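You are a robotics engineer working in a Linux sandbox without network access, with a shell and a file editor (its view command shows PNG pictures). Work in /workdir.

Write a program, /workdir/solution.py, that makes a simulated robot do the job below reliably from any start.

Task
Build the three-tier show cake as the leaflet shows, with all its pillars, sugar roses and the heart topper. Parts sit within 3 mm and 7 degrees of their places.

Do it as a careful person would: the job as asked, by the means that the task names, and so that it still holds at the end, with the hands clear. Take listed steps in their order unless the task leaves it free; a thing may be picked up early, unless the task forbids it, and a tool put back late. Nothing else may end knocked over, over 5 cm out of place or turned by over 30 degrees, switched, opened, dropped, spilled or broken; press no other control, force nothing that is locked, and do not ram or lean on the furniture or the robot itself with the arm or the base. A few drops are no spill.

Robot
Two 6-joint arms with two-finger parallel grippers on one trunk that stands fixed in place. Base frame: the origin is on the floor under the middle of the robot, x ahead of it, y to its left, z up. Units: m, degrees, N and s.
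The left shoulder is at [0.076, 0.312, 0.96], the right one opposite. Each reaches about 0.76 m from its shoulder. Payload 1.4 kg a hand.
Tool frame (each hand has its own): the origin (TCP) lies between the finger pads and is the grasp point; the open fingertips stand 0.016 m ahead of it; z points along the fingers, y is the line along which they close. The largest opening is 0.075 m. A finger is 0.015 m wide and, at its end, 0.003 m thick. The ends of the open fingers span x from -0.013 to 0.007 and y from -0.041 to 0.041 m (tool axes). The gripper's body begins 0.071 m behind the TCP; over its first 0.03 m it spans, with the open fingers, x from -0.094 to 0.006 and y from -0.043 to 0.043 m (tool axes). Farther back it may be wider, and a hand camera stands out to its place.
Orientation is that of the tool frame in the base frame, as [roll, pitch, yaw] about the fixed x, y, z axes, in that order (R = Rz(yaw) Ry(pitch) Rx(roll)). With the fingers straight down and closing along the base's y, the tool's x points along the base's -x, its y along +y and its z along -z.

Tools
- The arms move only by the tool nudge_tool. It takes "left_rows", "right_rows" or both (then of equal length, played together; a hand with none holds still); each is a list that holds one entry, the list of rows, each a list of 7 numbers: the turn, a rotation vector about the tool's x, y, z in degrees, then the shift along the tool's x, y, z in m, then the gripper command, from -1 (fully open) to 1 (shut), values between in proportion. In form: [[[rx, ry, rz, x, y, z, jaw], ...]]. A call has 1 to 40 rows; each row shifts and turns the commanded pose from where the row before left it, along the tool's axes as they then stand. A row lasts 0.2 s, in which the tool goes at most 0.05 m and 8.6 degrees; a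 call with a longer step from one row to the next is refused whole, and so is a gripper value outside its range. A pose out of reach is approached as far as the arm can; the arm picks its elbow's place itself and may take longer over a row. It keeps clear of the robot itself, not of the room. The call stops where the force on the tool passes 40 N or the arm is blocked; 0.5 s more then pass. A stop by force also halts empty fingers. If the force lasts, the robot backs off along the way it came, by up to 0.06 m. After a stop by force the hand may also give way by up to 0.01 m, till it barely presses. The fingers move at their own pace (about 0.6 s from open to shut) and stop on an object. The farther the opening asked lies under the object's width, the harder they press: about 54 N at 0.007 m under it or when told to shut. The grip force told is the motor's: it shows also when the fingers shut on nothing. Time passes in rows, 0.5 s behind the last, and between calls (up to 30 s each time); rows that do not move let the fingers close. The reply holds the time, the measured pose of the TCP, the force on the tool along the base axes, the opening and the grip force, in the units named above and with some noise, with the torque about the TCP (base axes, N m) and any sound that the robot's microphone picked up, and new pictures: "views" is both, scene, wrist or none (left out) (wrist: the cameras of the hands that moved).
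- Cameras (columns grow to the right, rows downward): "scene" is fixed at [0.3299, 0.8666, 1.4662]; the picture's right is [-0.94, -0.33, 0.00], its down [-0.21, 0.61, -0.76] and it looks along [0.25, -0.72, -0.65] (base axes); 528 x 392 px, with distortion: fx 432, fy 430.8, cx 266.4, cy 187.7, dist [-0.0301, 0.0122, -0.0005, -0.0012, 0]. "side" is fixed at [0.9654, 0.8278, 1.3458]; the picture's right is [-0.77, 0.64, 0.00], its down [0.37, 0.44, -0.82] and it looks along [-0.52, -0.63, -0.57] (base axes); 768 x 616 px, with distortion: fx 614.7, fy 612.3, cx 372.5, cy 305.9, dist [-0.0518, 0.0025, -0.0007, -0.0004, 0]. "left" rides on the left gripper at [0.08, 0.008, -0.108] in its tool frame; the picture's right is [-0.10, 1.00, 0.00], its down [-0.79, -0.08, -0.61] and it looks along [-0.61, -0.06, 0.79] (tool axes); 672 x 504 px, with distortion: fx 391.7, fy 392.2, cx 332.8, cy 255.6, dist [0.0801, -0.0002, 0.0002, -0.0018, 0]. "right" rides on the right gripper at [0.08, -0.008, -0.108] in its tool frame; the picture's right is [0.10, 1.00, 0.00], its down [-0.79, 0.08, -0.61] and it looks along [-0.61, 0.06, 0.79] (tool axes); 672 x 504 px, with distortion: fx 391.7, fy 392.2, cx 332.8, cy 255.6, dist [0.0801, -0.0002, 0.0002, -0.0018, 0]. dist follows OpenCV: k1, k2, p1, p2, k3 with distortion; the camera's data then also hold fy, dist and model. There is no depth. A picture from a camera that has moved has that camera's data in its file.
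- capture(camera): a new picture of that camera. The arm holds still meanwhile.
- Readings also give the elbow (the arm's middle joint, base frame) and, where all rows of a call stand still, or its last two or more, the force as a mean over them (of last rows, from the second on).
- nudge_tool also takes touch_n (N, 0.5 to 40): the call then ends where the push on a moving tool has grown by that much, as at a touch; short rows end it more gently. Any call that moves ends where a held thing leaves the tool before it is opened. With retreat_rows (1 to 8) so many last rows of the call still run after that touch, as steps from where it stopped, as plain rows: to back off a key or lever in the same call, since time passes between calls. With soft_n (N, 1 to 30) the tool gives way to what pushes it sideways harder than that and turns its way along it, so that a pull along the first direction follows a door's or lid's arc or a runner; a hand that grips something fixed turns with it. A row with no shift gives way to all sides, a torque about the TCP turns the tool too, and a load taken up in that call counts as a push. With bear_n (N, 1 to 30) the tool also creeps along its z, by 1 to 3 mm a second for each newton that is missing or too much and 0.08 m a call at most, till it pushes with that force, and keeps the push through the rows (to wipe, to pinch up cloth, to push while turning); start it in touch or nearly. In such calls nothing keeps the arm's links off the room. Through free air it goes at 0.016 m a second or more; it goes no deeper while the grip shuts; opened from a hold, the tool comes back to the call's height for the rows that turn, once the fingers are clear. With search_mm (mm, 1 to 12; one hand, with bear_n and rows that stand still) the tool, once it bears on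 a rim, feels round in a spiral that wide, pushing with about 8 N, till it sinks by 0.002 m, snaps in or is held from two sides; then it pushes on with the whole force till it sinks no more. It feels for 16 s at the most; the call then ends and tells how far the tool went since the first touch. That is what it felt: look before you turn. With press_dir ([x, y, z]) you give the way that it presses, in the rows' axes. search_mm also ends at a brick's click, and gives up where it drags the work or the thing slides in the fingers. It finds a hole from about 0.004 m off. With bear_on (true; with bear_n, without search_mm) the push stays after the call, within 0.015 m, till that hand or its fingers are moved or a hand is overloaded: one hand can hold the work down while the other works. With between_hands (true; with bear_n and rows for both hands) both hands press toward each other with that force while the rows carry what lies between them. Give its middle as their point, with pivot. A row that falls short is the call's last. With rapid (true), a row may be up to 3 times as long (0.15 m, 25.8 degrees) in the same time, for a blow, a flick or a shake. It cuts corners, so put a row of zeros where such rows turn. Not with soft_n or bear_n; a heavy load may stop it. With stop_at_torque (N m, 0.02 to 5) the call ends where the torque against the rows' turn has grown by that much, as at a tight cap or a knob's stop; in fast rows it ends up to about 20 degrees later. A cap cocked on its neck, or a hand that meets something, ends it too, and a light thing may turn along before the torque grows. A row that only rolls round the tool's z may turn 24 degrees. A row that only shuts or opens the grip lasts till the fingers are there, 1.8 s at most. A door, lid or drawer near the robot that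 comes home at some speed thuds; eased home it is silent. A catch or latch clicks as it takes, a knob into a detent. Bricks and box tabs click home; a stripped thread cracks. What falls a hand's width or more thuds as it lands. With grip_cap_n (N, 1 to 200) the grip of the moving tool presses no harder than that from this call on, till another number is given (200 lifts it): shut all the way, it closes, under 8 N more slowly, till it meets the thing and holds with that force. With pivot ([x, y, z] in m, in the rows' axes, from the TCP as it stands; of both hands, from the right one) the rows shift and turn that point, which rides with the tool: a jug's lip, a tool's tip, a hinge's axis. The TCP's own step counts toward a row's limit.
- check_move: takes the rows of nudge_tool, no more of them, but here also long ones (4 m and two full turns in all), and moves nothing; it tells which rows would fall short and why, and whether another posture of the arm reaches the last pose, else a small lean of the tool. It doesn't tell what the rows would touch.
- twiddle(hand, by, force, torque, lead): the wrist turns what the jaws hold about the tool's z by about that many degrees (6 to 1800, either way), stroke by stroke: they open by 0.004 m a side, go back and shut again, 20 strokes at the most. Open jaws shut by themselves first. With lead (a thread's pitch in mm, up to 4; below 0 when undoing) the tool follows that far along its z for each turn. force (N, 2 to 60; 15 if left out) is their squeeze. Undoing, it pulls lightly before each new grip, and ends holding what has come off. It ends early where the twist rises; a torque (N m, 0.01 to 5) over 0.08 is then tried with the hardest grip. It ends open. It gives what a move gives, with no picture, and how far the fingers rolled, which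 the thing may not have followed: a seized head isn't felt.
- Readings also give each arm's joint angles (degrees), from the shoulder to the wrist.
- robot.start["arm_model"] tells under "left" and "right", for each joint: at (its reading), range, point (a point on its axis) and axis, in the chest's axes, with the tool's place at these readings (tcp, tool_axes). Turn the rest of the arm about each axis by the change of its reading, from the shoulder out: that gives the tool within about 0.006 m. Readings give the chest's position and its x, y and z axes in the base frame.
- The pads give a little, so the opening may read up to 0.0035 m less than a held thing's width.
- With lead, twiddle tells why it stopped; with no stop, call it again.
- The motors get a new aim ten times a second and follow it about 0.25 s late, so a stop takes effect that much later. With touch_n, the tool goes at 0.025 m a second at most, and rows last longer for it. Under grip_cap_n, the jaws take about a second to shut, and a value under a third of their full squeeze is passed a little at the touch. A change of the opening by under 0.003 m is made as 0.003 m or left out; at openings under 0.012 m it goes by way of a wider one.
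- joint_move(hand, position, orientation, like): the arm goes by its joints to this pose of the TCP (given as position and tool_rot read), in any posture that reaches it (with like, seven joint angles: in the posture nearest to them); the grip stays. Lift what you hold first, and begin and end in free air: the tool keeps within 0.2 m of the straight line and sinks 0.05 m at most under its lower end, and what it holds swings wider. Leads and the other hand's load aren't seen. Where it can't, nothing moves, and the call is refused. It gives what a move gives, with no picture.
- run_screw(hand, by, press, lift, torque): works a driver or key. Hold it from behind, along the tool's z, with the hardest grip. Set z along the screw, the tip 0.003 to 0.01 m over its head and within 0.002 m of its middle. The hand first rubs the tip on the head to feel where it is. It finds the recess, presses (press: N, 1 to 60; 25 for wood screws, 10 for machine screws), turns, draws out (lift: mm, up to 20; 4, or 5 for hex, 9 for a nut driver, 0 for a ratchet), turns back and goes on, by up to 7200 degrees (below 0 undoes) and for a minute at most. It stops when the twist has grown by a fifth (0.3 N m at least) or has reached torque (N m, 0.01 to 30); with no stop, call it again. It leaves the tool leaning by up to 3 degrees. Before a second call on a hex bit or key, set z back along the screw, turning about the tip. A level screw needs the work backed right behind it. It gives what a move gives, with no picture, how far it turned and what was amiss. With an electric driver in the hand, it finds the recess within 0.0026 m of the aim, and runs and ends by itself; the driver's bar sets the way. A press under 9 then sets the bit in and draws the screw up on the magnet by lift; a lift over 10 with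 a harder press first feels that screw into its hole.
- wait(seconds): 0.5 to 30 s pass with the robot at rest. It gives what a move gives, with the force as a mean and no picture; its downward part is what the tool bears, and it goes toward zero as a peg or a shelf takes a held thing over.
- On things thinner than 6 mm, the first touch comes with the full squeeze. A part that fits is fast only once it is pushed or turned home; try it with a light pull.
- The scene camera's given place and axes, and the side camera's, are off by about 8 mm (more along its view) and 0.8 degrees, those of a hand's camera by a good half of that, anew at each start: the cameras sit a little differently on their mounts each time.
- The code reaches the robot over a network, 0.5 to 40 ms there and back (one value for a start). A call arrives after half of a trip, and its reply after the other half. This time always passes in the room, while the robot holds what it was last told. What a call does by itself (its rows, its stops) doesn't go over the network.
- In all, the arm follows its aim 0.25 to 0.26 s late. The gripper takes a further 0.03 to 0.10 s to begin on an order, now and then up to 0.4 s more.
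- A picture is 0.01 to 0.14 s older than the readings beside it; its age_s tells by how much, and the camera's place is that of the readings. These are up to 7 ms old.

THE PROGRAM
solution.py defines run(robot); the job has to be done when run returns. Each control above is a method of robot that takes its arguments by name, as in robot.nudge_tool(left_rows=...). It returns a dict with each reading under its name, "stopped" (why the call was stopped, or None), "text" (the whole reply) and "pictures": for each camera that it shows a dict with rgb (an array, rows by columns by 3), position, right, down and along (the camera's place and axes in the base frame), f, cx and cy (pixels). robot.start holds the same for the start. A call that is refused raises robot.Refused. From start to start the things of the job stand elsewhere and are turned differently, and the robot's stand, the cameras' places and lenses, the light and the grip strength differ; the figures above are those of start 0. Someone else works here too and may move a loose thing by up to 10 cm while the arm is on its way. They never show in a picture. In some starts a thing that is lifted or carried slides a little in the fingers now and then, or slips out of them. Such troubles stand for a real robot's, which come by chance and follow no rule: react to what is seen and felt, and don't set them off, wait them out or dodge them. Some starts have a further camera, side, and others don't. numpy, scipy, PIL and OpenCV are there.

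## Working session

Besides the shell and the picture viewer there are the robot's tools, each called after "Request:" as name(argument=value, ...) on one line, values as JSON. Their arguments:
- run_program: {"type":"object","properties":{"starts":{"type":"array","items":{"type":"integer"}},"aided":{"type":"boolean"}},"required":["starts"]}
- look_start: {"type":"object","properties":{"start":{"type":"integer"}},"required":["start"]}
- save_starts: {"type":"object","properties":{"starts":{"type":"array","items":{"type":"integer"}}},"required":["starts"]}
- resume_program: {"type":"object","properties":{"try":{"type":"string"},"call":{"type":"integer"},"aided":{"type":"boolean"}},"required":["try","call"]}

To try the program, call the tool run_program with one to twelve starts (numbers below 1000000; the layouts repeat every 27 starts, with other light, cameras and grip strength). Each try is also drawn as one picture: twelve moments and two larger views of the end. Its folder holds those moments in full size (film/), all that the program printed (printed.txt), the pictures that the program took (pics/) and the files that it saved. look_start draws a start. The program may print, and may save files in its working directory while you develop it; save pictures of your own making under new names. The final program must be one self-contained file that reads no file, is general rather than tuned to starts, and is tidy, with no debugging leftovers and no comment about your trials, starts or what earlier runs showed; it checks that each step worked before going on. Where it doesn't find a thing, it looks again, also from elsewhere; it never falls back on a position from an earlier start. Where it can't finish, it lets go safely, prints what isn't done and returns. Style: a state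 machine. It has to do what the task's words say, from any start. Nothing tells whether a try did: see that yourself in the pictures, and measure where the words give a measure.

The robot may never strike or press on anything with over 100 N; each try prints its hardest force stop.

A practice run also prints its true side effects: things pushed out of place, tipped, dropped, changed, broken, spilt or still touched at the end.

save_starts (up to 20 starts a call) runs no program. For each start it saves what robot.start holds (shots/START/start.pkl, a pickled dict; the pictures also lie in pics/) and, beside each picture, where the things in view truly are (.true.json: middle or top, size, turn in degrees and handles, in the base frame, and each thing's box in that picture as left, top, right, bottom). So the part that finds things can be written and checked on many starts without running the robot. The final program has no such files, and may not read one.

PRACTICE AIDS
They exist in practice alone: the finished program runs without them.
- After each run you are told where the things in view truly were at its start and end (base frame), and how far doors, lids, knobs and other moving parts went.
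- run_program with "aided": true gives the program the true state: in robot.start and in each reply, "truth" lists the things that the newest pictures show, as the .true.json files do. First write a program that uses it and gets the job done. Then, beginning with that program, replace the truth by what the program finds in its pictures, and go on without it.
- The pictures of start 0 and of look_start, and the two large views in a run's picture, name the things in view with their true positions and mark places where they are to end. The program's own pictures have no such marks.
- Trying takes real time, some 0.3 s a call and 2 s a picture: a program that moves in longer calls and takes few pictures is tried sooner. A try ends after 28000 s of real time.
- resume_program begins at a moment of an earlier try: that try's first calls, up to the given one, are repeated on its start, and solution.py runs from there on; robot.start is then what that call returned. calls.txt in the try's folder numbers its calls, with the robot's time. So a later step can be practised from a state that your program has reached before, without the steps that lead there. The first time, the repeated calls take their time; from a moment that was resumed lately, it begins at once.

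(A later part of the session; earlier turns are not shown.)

```bash
cd /workdir && wc -l src/*.py dev/*.py && cat src/10_geometry.py src/20_shapes.py
```

```text
  173 src/10_geometry.py
  198 src/20_shapes.py
  129 src/25_parts.py
   95 src/30_picture.py
  118 src/40_belief.py
  152 src/50_sight.py
  108 src/55_things.py
  138 src/60_hand.py
   64 src/70_plan.py
   66 dev/arm0.py
   24 dev/armerr.py
   23 dev/armerr2.py
   23 dev/cal1.py
   13 dev/cal2.py
   13 dev/crop.py
   20 dev/e1.py
   26 dev/e2.py
   30 dev/e3.py
   34 dev/e4.py
   21 dev/e5.py
   28 dev/fing0.py
   57 dev/kin.py
   22 dev/lib.py
   19 dev/mont.py
   12 dev/mount80.py
   32 dev/plan1.py
   66 dev/refine.py
   15 dev/refine2.py
   35 dev/refine3.py
   50 dev/scene.py
   21 dev/t1.py
   16 dev/t2.py
   27 dev/util.py
 1868 total
import itertools

import cv2
import numpy as np
from scipy.spatial import ConvexHull
from scipy.spatial.transform import Rotation

MM = 0.001
DEG = np.pi / 180
UP = np.array([0.0, 0.0, 1.0])


# ---------------------------------------------------------------- geometry

def turn(vectors):
    """Rotation matrices of rotation vectors."""
    vectors = np.array(vectors, float)
    return Rotation.from_rotvec(vectors.reshape(-1, 3)).as_matrix().reshape(*vectors.shape, 3)


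def turn_vector(rotation):
    return Rotation.from_matrix(rotation).as_rotvec()


def about_z(degrees):
    return turn(np.multiply.outer(degrees, UP * DEG))


def frame(rotation=np.eye(3), position=(0.0, 0.0, 0.0)):
    pose = np.zeros(np.broadcast_shapes(np.shape(rotation)[:-2], np.shape(position)[:-1]) + (4, 4))
    pose[..., :3, :3], pose[..., :3, 3], pose[..., 3, 3] = rotation, position, 1
    return pose


def offset(x=0.0, y=0.0, z=0.0):
    return frame(position=(x, y, z))


def moved(pose, shift):
    return frame(pose[..., :3, :3], pose[..., :3, 3] + shift)


def rotate(rotation, vectors):
    return (rotation @ np.asarray(vectors)[..., None])[..., 0]


def inverse(pose):
    back = np.swapaxes(pose[..., :3, :3], -1, -2)
    return frame(back, -rotate(back, pose[..., :3, 3]))


def apply(pose, points):
    """Points moved by a pose; many poses each move all the points."""
    shift = pose[:3, 3] if pose.ndim == 2 else pose[..., None, :3, 3]
    return np.asarray(points) @ np.swapaxes(pose[..., :3, :3], -1, -2) + shift


def orthonormal(matrix):
    u, _, vt = np.linalg.svd(np.asarray(matrix, float))
    return u @ vt


def length(vectors):
    return np.linalg.norm(vectors, axis=-1)


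def unit(vectors):
    return vectors / np.maximum(length(vectors), 1e-12)[..., None]


def angle_about(axis, first, last):
    """The turn about `axis` (radians) that brings one direction round to another."""
    flat = (first * last).sum(-1) - (first * axis).sum(-1) * (last * axis).sum(-1)
    return np.arctan2((np.cross(first, last) * axis).sum(-1), flat)


def adjoint(pose):
    """Takes a twist (shift, turn) in a frame's own axes to one about the base's origin."""
    rotation = pose[:3, :3]
    return np.block([[rotation, np.cross(pose[:3, 3], rotation.T).T], [np.zeros((3, 3)), rotation]])


def yaw_of(pose):
    return np.arctan2(pose[1, 0] - pose[0, 1], pose[0, 0] + pose[1, 1]) / DEG


def lean_of(pose):
    return np.arccos(np.clip(pose[2, 2], -1, 1)) / DEG


def wrap(degrees, period=360.0):
    return (degrees + period / 2) % period - period / 2


def ring_of(radius, angles):
    return [(radius * np.cos(a * DEG), radius * np.sin(a * DEG)) for a in angles]


def combinations(*ranges):
    """One array for each range; together they list every combination."""
    return np.array(list(itertools.product(*ranges)), float).T


def tool_rotation(heading, tilt, roll=0.0):
    """Fingers that lean by `tilt` from straight down toward `heading`, rolled about themselves."""
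    lean = turn(np.multiply.outer(tilt, [0, -DEG, 0]))
    return about_z(heading) @ lean @ np.diag([-1.0, 1.0, -1.0]) @ about_z(roll)


def blend(first, last, shares):
    vector = turn_vector(first[:3, :3].T @ last[:3, :3])
    return frame(first[:3, :3] @ turn(np.multiply.outer(shares, vector)),
                 first[:3, 3] + np.multiply.outer(shares, last[:3, 3] - first[:3, 3]))


def apart(first, last):
    """Distance (m) and angle (degrees) between two poses."""
    return length(last[:3, 3] - first[:3, 3]), length(turn_vector(first[:3, :3].T @ last[:3, :3])) / DEG


class Chain:
    """Kinematics of an arm with an upright joint, three parallel ones, and two that meet in the wrist."""
    JOINTS = [0, 1, 3, 4, 5, 6]

    def __init__(self, start, side):
        model = start['arm_model'][side]
        chest = frame(orthonormal(np.array(start['chest axes']).T), start['chest position'])
        self.rest = np.radians(model['at'])[self.JOINTS]
        self.low, self.high = np.radians(model['range'])[self.JOINTS].T
        self.points = apply(chest, np.array(model['point'])[self.JOINTS])
        self.axes = unit(np.array(model['axis'])[self.JOINTS] @ chest[:3, :3].T)
        self.tool = chest @ frame(orthonormal(np.array(model['tool_axes']).T), model['tcp'])
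        steps = np.linalg.lstsq(np.c_[self.axes[4], -self.axes[5]], self.points[5] - self.points[4], rcond=None)[0]
        self.wrist = self.points[4] + steps[0] * self.axes[4]

    def links(self, angles):
        """How each link has moved from the posture at rest."""
        turns = turn((np.asarray(angles) - self.rest)[..., None] * self.axes)
        motions = frame(turns, self.points - rotate(turns, self.points))
        for i in range(1, 6):
            motions[..., i, :, :] = motions[..., i - 1, :, :] @ motions[..., i, :, :]
        return motions

    def forward(self, angles):
        return self.links(angles)[..., 5, :, :] @ self.tool

    def solve(self, goals):
        """Joint angles for poses of the tool, whatever their ranges; not a number where out of reach."""
        (foot, shoulder, elbow, hinge), (upright, normal, _, _, swing, roll) = self.points[:4], self.axes
        motion = goals @ inverse(self.tool)
        wrist = rotate(motion[..., :3, :3], self.wrist) + motion[..., :3, 3]
        first = angle_about(upright, self.wrist - foot, wrist - foot)
        back = turn(np.multiply.outer(-first, upright))
        wrist, rotation = foot + rotate(back, wrist - foot), back @ motion[..., :3, :3]
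        new_roll = rotate(rotation, roll)
        new_swing = unit(np.cross(normal, new_roll)) * np.sign(swing @ np.cross(normal, roll))
        pitch = angle_about(normal, swing, new_swing)
        pitched = turn(np.multiply.outer(pitch, normal))
        reach = wrist + rotate(pitched, hinge - self.wrist) - shoulder
        upper, fore = elbow - shoulder, hinge - elbow
        cosine = (length(reach) ** 2 - upper @ upper - fore @ fore) / (2 * length(upper) * length(fore))
        bent = angle_about(normal, upper, fore)
        third = np.sign(bent) * np.arccos(np.clip(cosine, -1, 1)) - bent
        second = angle_about(normal, upper + rotate(turn(np.multiply.outer(third, normal)), fore), reach)
        changes = np.stack([first, second, third, pitch - second - third,
                            angle_about(new_swing, rotate(pitched, roll), new_roll),
                            angle_about(new_roll, new_swing, rotate(rotation, swing))], -1)
        middle = (self.low + self.high) / 2
        return np.where(np.abs(cosine)[..., None] < 1, middle + wrap(self.rest + changes - middle, 2 * np.pi), np.nan)

    def leeway(self, angles):
        """How far (degrees) the joints stand from the nearest end of a range."""
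        return np.nan_to_num(np.minimum(angles - self.low, self.high - angles).min(-1) / DEG, nan=-180.0)


# ---------------------------------------------------------------- shapes

class Edges:
    """Points on the edges that a camera can see of a shape, with the material on either side."""
    FIELDS = ('points', 'along', 'outward', 'inner', 'outer', 'blur', 'label')

    def __init__(self, points, along, outward, inner, outer, blur, label):
        count = len(points)
        self.points, self.along, self.outward = points, along, outward
        self.inner, self.outer, self.blur, self.label = (
            np.broadcast_to(value, count) for value in (inner, outer, blur, label))

    def __getitem__(self, keep):
        return Edges(*(getattr(self, name)[keep] for name in self.FIELDS))

    def placed(self, pose):
        rotation = pose[:3, :3]
        return Edges(apply(pose, self.points), self.along @ rotation.T, self.outward @ rotation.T,
                     self.inner, self.outer, self.blur, self.label)

    @staticmethod
    def join(pieces):
        pieces = [Edges(*[np.zeros((0, 3))] * 3, '', '', 1.0, '')] + pieces
        return Edges(*(np.concatenate([getattr(piece, name) for piece in pieces]) for name in Edges.FIELDS))


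class Lathe:
    """A surface of revolution about a vertical axis.

    The profile lists (radius, height, material of the band that follows) in mm, with the solid to
    its left. `blur` tells how far the real outline strays from it, in mm.
    """

    def __init__(self, label, profile, centre=(0.0, 0.0), blur=0.0, creases=()):
        self.label, self.blur, self.creases = label, blur * MM, creases
        self.centre = np.array([*centre, 0.0])
        self.profile = np.array([row[:2] for row in profile]) * MM
        self.materials = [row[2] for row in profile[:-1]]
        self.slopes = unit(np.diff(self.profile, axis=0))
        self.normals = self.slopes[:, ::-1] * [1, -1]

    def edges(self, eye, spacing):
        eye = eye - self.centre
        pieces = [self.rim(i, eye, spacing) for i in range(1, len(self.materials))]
        pieces += [self.limbs(i, eye, spacing) for i in range(len(self.materials))]
        return [piece for piece in pieces if piece is not None]

    def rim(self, i, eye, spacing):
        """The parts of a corner of the profile that show as an outline or a change of colour."""
        (radius, height), below, above = self.profile[i], self.materials[i - 1], self.materials[i]
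        count = int(np.clip(2 * np.pi * radius / spacing, 14, 150))
        angle = np.arange(count) * 2 * np.pi / count
        radial = np.c_[np.cos(angle), np.sin(angle), np.zeros(count)]
        view = np.c_[radial @ eye - radius, np.full(count, eye[2] - height)]
        first, second = view @ self.normals[i - 1] > 0, view @ self.normals[i] > 0
        convex = self.slopes[i] @ self.normals[i - 1] < 0
        outline = (first != second) & convex
        border = first & second & (below != above or i in self.creases)
        inner, outer = np.where(first, below, above), np.where(border, above, '')
        keep = (outline | border) & (inner != '') & ~(border & (outer == ''))
        if not keep.any():
            return None
        out = np.where(outline[:, None], self.normals[i - 1] + self.normals[i], self.slopes[i - 1] + self.slopes[i])
        away = np.where(first[:, None], self.slopes[i - 1], -self.slopes[i])
        out = unit(np.where(outline[:, None], unit(out) * 0.01 + away, out))
        return Edges(self.centre + radius * radial + height * UP, np.cross(UP, radial),
                     out[:, :1] * radial + out[:, 1:] * UP, inner, outer, self.blur, f'{self.label} {i}')[keep]

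    def limbs(self, i, eye, spacing):
        """The two straight outlines of one band."""
        (radius, height), normal = self.profile[i], self.normals[i]
        length = np.linalg.norm(self.profile[i + 1] - self.profile[i])
        count = int(length / spacing + 0.3)
        if normal[0] < 0.3 or not count or not self.materials[i]:
            return None
        cosine = (radius - (eye[2] - height) * normal[1] / normal[0]) / max(np.hypot(*eye[:2]), 1e-6)
        if abs(cosine) > 0.95:
            return None
        angle = np.arctan2(eye[1], eye[0]) + np.repeat([-1, 1], count) * np.arccos(cosine)
        radial = np.c_[np.cos(angle), np.sin(angle), np.zeros(2 * count)]
        spots = self.profile[i] + np.tile((np.arange(count) + 0.5) / count, 2)[:, None] * length * self.slopes[i]
        return Edges(self.centre + spots[:, :1] * radial + spots[:, 1:] * UP,
                     self.slopes[i, 0] * radial + self.slopes[i, 1] * UP, normal[0] * radial + normal[1] * UP,
                     self.materials[i], '', self.blur, f'{self.label} side {i}')


class Hole:
    """A chamfered hole in a level face: the radii of its mouth and bore and the chamfer's depth, in mm."""

    def __init__(self, label, centre, height, size, material):
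        self.label, self.material = label, material
        self.centre = np.array([*centre, height * MM])
        self.mouth, self.bore, self.depth = np.array(size) * MM

    def edges(self, eye, spacing):
        eye = eye - self.centre
        if eye[2] < 0.08 * np.linalg.norm(eye):
            return []
        pieces = []
        for name, radius, depth in (('mouth', self.mouth, 0.0), ('bore', self.bore, self.depth)):
            count = int(np.clip(3 * np.pi * radius / spacing, 8, 24))
            radial = np.c_[ring_of(1.0, np.arange(count) * 360 / count), np.zeros(count)]
            points = radius * radial - depth * UP
            exits = points + (eye - points) * depth / (eye[2] + depth)
            shows = np.linalg.norm(exits, axis=1) < self.mouth + (-0.3 * MM if depth else MM)
            pieces.append(Edges(points + self.centre, np.cross(UP, radial), -radial, self.material, 'dark', 0.0,
                                f'{self.label} {name}')[shows])
        return pieces


def spaced(corners, spacing):
    """Evenly spaced points along a line through the corners, and its direction at each."""
    steps = np.diff(corners, axis=0)
    marks = np.r_[0, np.cumsum(np.linalg.norm(steps, axis=1))]
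    count = max(2, int(marks[-1] / spacing))
    spots = (np.arange(count) + 0.5) / count * marks[-1]
    index = np.searchsorted(marks, spots) - 1
    along = unit(steps)[index]
    return corners[index] + along * (spots - marks[index])[:, None], along


class Wire:
    """An outline given by its corners (mm) and the direction that leads off the solid."""

    def __init__(self, label, corners, outward, material):
        self.label, self.corners, self.material = label, np.array(corners) * MM, material
        self.outward = np.array(outward, float)

    def edges(self, eye, spacing):
        points, along = spaced(self.corners, spacing)
        return [Edges(points, along, np.broadcast_to(self.outward, points.shape), self.material, '', 0.0, self.label)]


class Slab:
    """A flat outline (mm, counter-clockwise) in the xy plane of `pose`, drawn out along its z."""

    def __init__(self, label, outline, thickness, material, pose=np.eye(4), blur=0.0):
        self.label, self.material, self.pose, self.blur = label, material, pose, blur * MM
        self.corners = np.c_[np.array(outline + outline[:1]) * MM, np.zeros(len(outline) + 1)]
        self.thickness = thickness * MM

    def edges(self, eye, spacing):
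        eye = apply(inverse(self.pose), eye)
        points, along = spaced(self.corners, spacing)
        outward = np.cross(along, UP)
        wall = ((eye - points) * outward).sum(1) > 0
        pieces = []
        for height, sign in ((0.0, -1), (self.thickness, 1)):
            face = (eye[2] - height) * sign > 0
            away = np.where(wall[:, None], sign * UP, outward)
            piece = Edges(points + height * UP, along, away, self.material, '', self.blur, f'{self.label} {sign}')
            pieces.append(piece[wall != face].placed(self.pose))
        return pieces


class Hull:
    """A convex solid (corners in mm) that hides what lies behind it and that the arms keep clear of."""

    def __init__(self, corners):
        hull = ConvexHull(np.array(corners) * MM)
        self.corners = hull.points[hull.vertices]
        self.planes = np.unique(hull.equations.round(6), axis=0)
        self.middle = (self.corners.min(0) + self.corners.max(0)) / 2
        self.radius = length(self.corners - self.middle).max()

    @staticmethod
    def drum(radius, low, high, centre=(0.0, 0.0)):
        sides = ring_of(radius, np.arange(0, 360, 15 if radius > 20 else 45))
        return Hull([(x + centre[0] / MM, y + centre[1] / MM, z) for x, y in sides for z in (low, high)])

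    @staticmethod
    def box(*spans):
        return Hull(list(itertools.product(*spans)))

    def distance(self, points):
        return (points @ self.planes[:, :3].T + self.planes[:, 3]).max(-1)

    def hides(self, eye, points, grow):
        """Whether the solid, grown by `grow`, lies between the eye and each point."""
        height = self.planes[:, :3] @ eye + self.planes[:, 3] - grow
        rate = (points - eye) @ self.planes[:, :3].T
        crossing = -height / np.where(np.abs(rate) < 1e-12, 1e-12, rate)
        enter = np.where(rate < 0, crossing, 0).max(1)
        return enter < np.minimum(np.where(rate >= 0, crossing, 1).min(1), 1)


class Shape:
    def __init__(self, surfaces, hulls):
        self.surfaces, self.hulls = surfaces, hulls

    def edges(self, eye, spacing):
        edges = Edges.join([piece for surface in self.surfaces for piece in surface.edges(eye, spacing)])
        hidden = np.zeros(len(edges.points), bool)
        for hull in self.hulls:
            hidden |= hull.hides(eye, edges.points + 4 * MM * unit(eye - edges.points), -0.8 * MM)
        return edges[~hidden]
```

```bash
cd /workdir && cat src/25_parts.py src/30_picture.py src/40_belief.py
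```

```text
# ---------------------------------------------------------------- the kit (mm)

SMALL_HOLE, BIG_HOLE, SOCKET = (4.5, 2.6, 1.9), (7.1, 5.1, 1.9), (7.3, 4.2, 3.2)
LARGE_HEIGHT, MEDIUM_HEIGHT, SMALL_HEIGHT, RACK_HEIGHT, RISER_HEIGHT = 87.0, 66.0, 56.0, 36.0, 36.0
LONG_PILLAR, SHORT_PILLAR = 62.0, 46.0
MEDIUM_SIZE, SMALL_SIZE = (~81.2, ~68.0, MEDIUM_HEIGHT), (~56.5, ~44.6, SMALL_HEIGHT)
CENTRE = (0.0, 0.0)
LONG_PILLAR_SPOTS = ring_of(~46.1 * MM, (0, 120, -120))
SHORT_PILLAR_SPOTS = ring_of(~33.9 * MM, (0, 120, -120))
ROSE_SPOTS = ring_of(~78.1 * MM, (60, -60, 180))
RACK_SPOTS = [(x * MM, y * MM) for x in (-58, 0, 58) for y in (28, -28)]


def icing(radius, base, top):
    """Profile of a cake with its ribbon."""
    round_edge = [(radius - ~6.6 * (1 - np.cos(a)), top - ~4.2 * (1 - np.sin(a)), 'cake') for a in np.linspace(0, np.pi / 2, 5)]
    return [(radius + 0.6, base + 4, 'cake'), (radius + 0.6, base + ~6.7, 'pink'), (radius + 0.6, base + ~20.9, 'cake'), *round_edge, (0, top, '')]


def cake_hull(radius, base, top):
    return Hull([(x, y, z) for r, z in ((radius, base), (radius, top - 4), (radius - 4, top))
                 for x, y in ring_of(r, range(0, 360, 15))])


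def large_shape():
    board, radius = ~12.9, ~99.6
    drum = [(0, 0, ''), (~124.2, 0, 'gold'), (~124.6, board - 1.5, 'gold'), (~123.3, board, 'gold'), (0, board, '')]
    surfaces = [Lathe('board', drum), Lathe('cake', icing(radius, board, LARGE_HEIGHT))]
    surfaces += [Hole('hole', spot, LARGE_HEIGHT, SMALL_HOLE, 'cake') for spot in [CENTRE] + ROSE_SPOTS]
    surfaces += [Hole('hole', spot, LARGE_HEIGHT, BIG_HOLE, 'cake') for spot in LONG_PILLAR_SPOTS]
    return Shape(surfaces, [Hull.drum(125, 0, board), cake_hull(radius, board, LARGE_HEIGHT)])


def tier_shape(plate, radius, height, peg_spots, hole_spots):
    """A tier on its plate, with the pegs under it; heights count from the plate's underside."""
    thick = ~5.2
    peg = [(0, -11, 'white'), (~1.4, -11, 'white'), (~4.1, ~-9.7, 'white'), (~3.9, 0, '')]
    surfaces = [Lathe('plate', [(0, 0, 'white'), (plate, 0, 'white'), (plate, thick, 'white'), (0, thick, '')], blur=1.0),
                Lathe('cake', icing(radius, thick, height)), Hole('hole', CENTRE, height, SMALL_HOLE, 'cake')]
    surfaces += [Hole('hole', spot, height, BIG_HOLE, 'cake') for spot in hole_spots]
    surfaces += [Lathe('peg', peg, spot) for spot in peg_spots]
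    return Shape(surfaces, [Hull.drum(plate + 1, 0, thick), cake_hull(radius, thick, height)])


def riser_shape():
    return Shape([], [Hull.drum(26, 0, RISER_HEIGHT)])


def rack_shape(hole, empty):
    length, width = ~84.5, ~53.7
    outline = [(-length, -width), (length, -width), (length, width), (-length, width)]
    surfaces = [Slab('rack', outline, RACK_HEIGHT, 'wood')]
    surfaces += [Hole('hole', spot, RACK_HEIGHT, hole, 'wood') for spot in empty]
    return Shape(surfaces, [Hull.box((-length, length), (-width, width), (0, RACK_HEIGHT))])


def pillar_shape(height, loose):
    """Heights count from the flange that it stands on; the peg shows only while it is loose."""
    flange, shaft, peg = ~11.8, ~8.6, ~5.0
    rows = [(0, 0), (flange, 0), (flange, ~3.6), (~10.5, ~5.6), (shaft, ~9.8), (~8.3, height - ~8.7),
            (flange, height - ~3.3), (flange, height), (0, height)]
    surfaces = [Lathe('body', [(*row, 'white') for row in rows]), Hole('socket', CENTRE, height, SOCKET, 'white')]
    if loose:
        surfaces.append(Lathe('peg', [(*row, 'white') for row in ((0, -26), (~3.0, -26), (peg, ~-22.5), (peg, 0))]))
    return Shape(surfaces, [Hull.drum(flange, 0, 3.5), Hull.drum(shaft, 0, height), Hull.drum(flange, height - 4, height)])


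def pin(material):
    return Lathe('peg', [(*row, material) for row in ((0, -22), (~0.8, -22), (~2.1, ~-19.0), (~2.1, 0))])


def rose_shape(colour, width, loose):
    rows = width / 26 * np.array([(0, 2.5), (~8.0, ~2.8), (~12.1, ~5.9), (~13.5, ~13.2), (~12.4, ~15.4), (~4.6, ~19.4), (0, 18.5)])
    surfaces = [Lathe('bloom', [(*row, colour) for row in rows], blur=width / 26)] + [pin('white')] * loose
    return Shape(surfaces, [Hull([(x, y, z) for r, z in [(rows[1, 0], 0), *rows[2:-1]] for x, y in ring_of(r, range(0, 360, 45))])])


def heart_shape(loose):
    """The heart stands in the plane x = 0."""
    t = np.linspace(2 * np.pi, 0, 40, endpoint=False)
    outline = list(zip(~23.6 * np.sin(t) ** 3,
                       ~37.4 + ~1.48 * (13 * np.cos(t) - 5 * np.cos(2 * t) - 2 * np.cos(3 * t) - np.cos(4 * t))))
    thick = ~5.4
    upright = frame(np.array([[0, 0, 1.0], [1, 0, 0], [0, 1, 0]]), (-thick / 2 * MM, 0, 0))
    foot = [(*row, 'gold') for row in ((0, 0), (~8.8, 0), (~8.8, ~1.6), (~2.4, ~3.7), (~2.6, 14))]
    surfaces = [Slab('heart', outline, thick, 'gold', upright), Lathe('foot', foot)] + [pin('gold')] * loose
    plate = Hull([(x, y, z) for y, z in outline for x in (-thick / 2, thick / 2)])
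    return Shape(surfaces, [plate, Hull.drum(9, 0, 3)])


def finger_shape(side, barred):
    """A finger whose pad lies in the plane y = 0 and whose back faces `side` (1 or -1) along y."""
    back = [(~5.6, ~3.4, ~12.0), (~5.9, ~7.5, ~-12.1), (~5.8, ~23.6, ~-50.3), (~3.1, ~25.6, ~-61.5)]
    far = [(~-5.2, ~-0.0, ~14.4), (~-18.1, ~0.1, ~1.2), (~-48.7, ~2.2, ~-32.7)]
    flip = np.array([1.0, side, 1.0])
    surfaces = [Wire('back', back[:3 + barred] * flip, (0, side, 0.3), 'finger'), Wire('far', far * flip, (-1, -side, 1), 'finger'),
                Wire('tip', [(6, 0.7, ~14.3), (6, 2.5, ~14.7)] * flip, (0, 0, 1), 'finger')]
    if barred:
        surfaces.append(Wire('bar', [(7, -20, ~-64.5), (7, -3, ~-64.5)] * flip, (0, 0, 1), 'finger'))
    waist = [(7, 0, -12), (7, 7.5, -12), (-30, 0, -12), (-30, 7.5, -12)]
    blade = Hull((waist + [(6, 0, 15.5), (6, 3, 15.5), (-6, 0, 15.5), (-6, 3, 15.5)]) * flip)
    root = Hull((waist + [(7, 24, -50), (7, 27, -65), (7, 27, -80), (7, 2, -80), (-64, 2, -50), (-64, 22, -50),
                          (-94, 2, -70), (-94, 22, -70), (-94, 2, -80), (-94, 22, -80)]) * flip)
    return Shape(surfaces, [blade, root])


def palm_shape(camera):
    """The gripper's body, its motor and the camera on its bracket."""
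    around = np.array(list(itertools.product((-1, 1), repeat=3)))
    motor = [(x - 44, y, z) for x, y in ring_of(33, range(0, 360, 45)) for z in (-101, -215)]
    return Shape([], [Hull.box((-94, 7), (-46, 46), (-101, -71)), Hull(motor), Hull(camera / MM + (6, 0, -8) + 15 * around),
                      Hull([*(camera / MM + 6 * around), *((-20, 0, -135) + 6 * around)])])


def finger_balls():
    """Rows of x, y, z, radius and wanted clearance for a finger whose back faces +y."""
    levels = ((15.5, -6, 0, 3, 2.5), (2, -18, 0, 5, 3), (-12, -30, 0, 7.5, 3), (-31, -47, 1, 16, 3),
              (-50, -64, 2, 24, 3), (-68, -94, 2, 26, 3))
    return np.array([(x, y, z, 0, need) for z, far, pad, back, need in levels
                     for x in np.linspace(far, 6.5, 2 + int(-far / 17)) for y in (pad, back)]) * MM


def palm_balls(camera):
    rows = [(x, y, z, 0, 7) for x in (7, -27, -60, -94) for y in (-43, -14, 14, 43) for z in (-71, -101)]
    rows += [(-44, 0, z, 34, 10) for z in (-120, -155, -190)]
    rows += [(*(camera / MM + (6, 0, -8)), 18, 7), (55, camera[1] / MM, -122, 8, 7), (25, 0, -128, 8, 7)]
    return np.array(rows) * MM


# ---------------------------------------------------------------- pictures

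def smooth_step(value, low, high):
    return np.clip((value - low) / (high - low), 0, 1)


def lookup(image, pixels):
    """Interpolated values of an image at an array of (column, row) pairs."""
    flat = np.asarray(pixels, np.float32).reshape(-1, 2)
    padded = np.zeros((-(-max(len(flat), 1) // 1024) * 1024, 2), np.float32)
    padded[:len(flat)] = flat
    values = cv2.remap(image, padded.reshape(-1, 1024, 2), None, cv2.INTER_LINEAR, borderMode=cv2.BORDER_REPLICATE)
    return values.reshape(len(padded), -1)[:len(flat)].reshape(pixels.shape[:-1] + image.shape[2:])


class Picture:
    """One camera picture: its lens, and its colours as brightness, redness and yellowness."""

    def __init__(self, data):
        self.rgb = np.asarray(data['rgb'])
        self.read_pose = frame(orthonormal(np.array([data['right'], data['down'], data['along']]).T), data['position'])
        self.focal = np.array([data['f'], data.get('fy', data['f'])])
        self.middle = np.array([data['cx'], data['cy']])
        self.lens = np.array(data.get('dist', np.zeros(5)), float)
        self.size = np.array(self.rgb.shape[1::-1])
        rgb = cv2.GaussianBlur(self.rgb.astype(np.float32), (0, 0), 0.7)
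        rgb *= self.white_balance(rgb)
        red, green, blue = np.moveaxis(np.log(rgb + 8), 2, 0)
        self.bright, self.red, self.yellow = (red + green + blue) / 3, red - green, green - blue
        root = np.sqrt(rgb + 8)
        self.tone = np.dstack([root.mean(2), 1.5 * (root[..., 0] - root[..., 1]), root[..., 1] - root[..., 2]])
        self.maps = {}

    @staticmethod
    def white_balance(rgb):
        """Gains that make the picture's commonest nearly grey colour neutral."""
        pixels = rgb[::4, ::4].reshape(-1, 3)
        tints = -np.diff(np.log(pixels[(pixels.min(1) > 40) & (pixels.max(1) < 245)]), axis=1)
        tint = np.zeros(2)
        for reach in (0.15, 0.1, 0.07):
            near = np.abs(tints - tint).max(1) < reach
            if near.sum() > 200:
                tint = np.median(tints[near], axis=0)
        return np.exp([-tint[0], 0, tint[1]]).astype(np.float32)

    def project(self, local):
        """Pixels of points given in the camera's axes."""
        depth = np.maximum(local[..., 2], 0.01)
        x, y = np.clip(local[..., 0] / depth, -2, 2), np.clip(local[..., 1] / depth, -2, 2)
        k1, k2, p1, p2, k3 = self.lens
        r2 = x * x + y * y
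        gain = 1 + r2 * (k1 + r2 * (k2 + r2 * k3))
        bent = np.stack([x * gain + 2 * p1 * x * y + p2 * (r2 + 2 * x * x),
                         y * gain + 2 * p2 * x * y + p1 * (r2 + 2 * y * y)], -1)
        return bent * self.focal + self.middle

    def rays(self, pixels):
        """Directions of pixels in the camera's axes."""
        matrix = np.array([[self.focal[0], 0, self.middle[0]], [0, self.focal[1], self.middle[1]], [0, 0, 1]])
        flat = cv2.undistortPoints(np.array(pixels, float).reshape(-1, 1, 2), matrix, self.lens)[:, 0]
        return unit(np.c_[flat, np.ones(len(flat))])

    def holds(self, pixels, margin=4):
        return ((pixels > margin) & (pixels < self.size - 1 - margin)).all(-1)

    def likeness(self, material):
        """How much each pixel looks like a material, from 0 to 1."""
        if material not in self.maps:
            self.maps[material] = self.classify(material).astype(np.float32)
        return self.maps[material]

    def classify(self, material):
        bright, red, yellow = self.bright, self.red, self.yellow
        if material == 'cake':
            return (smooth_step(red, 0.06, 0.22) * smooth_step(yellow, -0.12, -0.02) * smooth_step(red, 1.1, 0.8)
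                    * smooth_step(red - 0.55 * yellow, 0.03, 0.17))
        if material == 'pink':
            return smooth_step(red, 0.12, 0.28) * smooth_step(yellow, 0.1, -0.03) * smooth_step(red, 1.1, 0.8)
        if material == 'red':
            return smooth_step(red, 0.6, 1.0) * smooth_step(yellow, 0.35, 0.1)
        if material == 'yellow':
            return smooth_step(yellow, 0.45, 0.8) * smooth_step(red - 0.2 * yellow, 0.2, 0.05)
        if material == 'gold':
            return smooth_step(yellow, 0.2, 0.9) * smooth_step(red, -0.06, 0.04)
        if material == 'wood':
            return (smooth_step(red, 0.06, 0.16) * smooth_step(yellow - red, -0.05, 0.05)
                    * smooth_step(yellow, 1.0, 0.7) * smooth_step(red, 0.6, 0.45))
        if material == 'dark':
            return smooth_step(cv2.medianBlur(np.uint8(bright * 40), 25) / 40 - bright, 0.05, 0.8)
        grey = smooth_step(np.hypot(red, 0.6 * (yellow - 0.03)), 0.22, 0.1)
        if material == 'white':
            return grey * (0.5 + 0.5 * smooth_step(bright - cv2.blur(bright, (61, 61)), -0.1, 0.4))
        return grey * (0.5 + 0.5 * smooth_step(bright, 5.0, 3.8))


# ---------------------------------------------------------------- what is where

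def spread(shift=(0, 0, 0), angle=(0, 0, 0)):
    """Standard deviations of a pose, from mm and degrees."""
    return np.r_[np.broadcast_to(shift, 3) * MM, np.broadcast_to(angle, 3) * DEG]


class Belief:
    """One Gaussian over the errors of all frames: joints, camera mounts and things."""

    def __init__(self):
        self.frames, self.covariance = [], np.zeros((0, 0))

    def add(self, owner, deviations):
        size = len(self.covariance)
        self.covariance = np.pad(self.covariance, (0, len(deviations)))
        slot = np.arange(size, size + len(deviations))
        self.covariance[slot, slot] = np.square(deviations)
        self.frames.append(owner)
        return slot

    def loosen(self, slot, deviations):
        self.covariance[slot, slot] += np.square(deviations)

    def forget(self, slot, deviations, keep=0.0):
        self.covariance[slot, :] *= keep
        self.covariance[:, slot] *= keep
        self.loosen(slot, np.sqrt(1 - keep ** 2) * deviations)

    def correct(self, change):
        for owner in self.frames:
            owner.correct(change)

    def snapshot(self):
        return self.covariance.copy(), [owner.value.copy() for owner in self.frames]

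    def restore(self, snapshot):
        self.covariance = snapshot[0].copy()
        for owner, value in zip(self.frames, snapshot[1]):
            owner.value = value.copy()

    def root(self):
        """A matrix that takes unit normal noise to errors."""
        values, vectors = np.linalg.eigh(self.covariance)
        keep = values > 1e-14
        return vectors[:, keep] * np.sqrt(values[keep])


class Solid:
    """A shape at a fixed pose; what lies within `halo` of it counts as hidden."""

    def __init__(self, pose, shape, halo=0.0):
        self.pose, self.shape, self.halo = pose, shape, halo


class Body:
    """A frame that rides on another one (or on the base), with the shape that it carries."""
    halo = 0.0

    def __init__(self, belief, name, parent, local, deviations, shape=None):
        self.belief, self.name, self.parent, self.shape = belief, name, parent, shape
        self.value = np.array(local)
        self.slot = belief.add(self, deviations)

    @property
    def pose(self):
        return self.parent.pose @ self.value if self.parent else self.value

    def attach(self, parent, local, deviations):
        self.parent, self.value = parent, np.array(local)
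        self.belief.forget(self.slot, deviations)

    def loosen(self, deviations):
        self.belief.loosen(self.slot, deviations)

    def correct(self, change):
        twist = change[self.slot]
        if twist.any():
            self.value = self.value @ frame(turn(twist[3:]), twist[:3])

    def slope(self):
        """The twist of this frame for each error of the belief."""
        slope = self.parent.slope() if self.parent else np.zeros((6, len(self.belief.covariance)))
        slope[:, self.slot] += adjoint(self.pose)
        return slope


class Joints:
    """The tool's frame as the errors of an arm's foot and of its joint readings place it."""

    def __init__(self, belief, chain):
        self.chain, self.angles = chain, chain.rest
        self.foot = Body(belief, 'foot', None, offset(*chain.points[0]), spread(4, 0.5))
        self.value = np.zeros(6)
        self.slot = belief.add(self, np.radians([0.8, 0.7, 0.8, 2.2, 1.3, 3.0]))

    @property
    def stand(self):
        return self.foot.pose @ offset(*-self.chain.points[0])

    def links(self, angles):
        return self.stand @ self.chain.links(angles + self.value)

    @property
    def pose(self):
        return self.links(self.angles)[5] @ self.chain.tool

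    def correct(self, change):
        self.value = self.value + change[self.slot]

    def slope(self):
        links, slope = self.links(self.angles), self.foot.slope()
        axes = rotate(links[:, :3, :3], self.chain.axes)
        points = rotate(links[:, :3, :3], self.chain.points) + links[:, :3, 3]
        slope[:, self.slot] += np.c_[np.cross(points, axes), axes].T
        return slope
```

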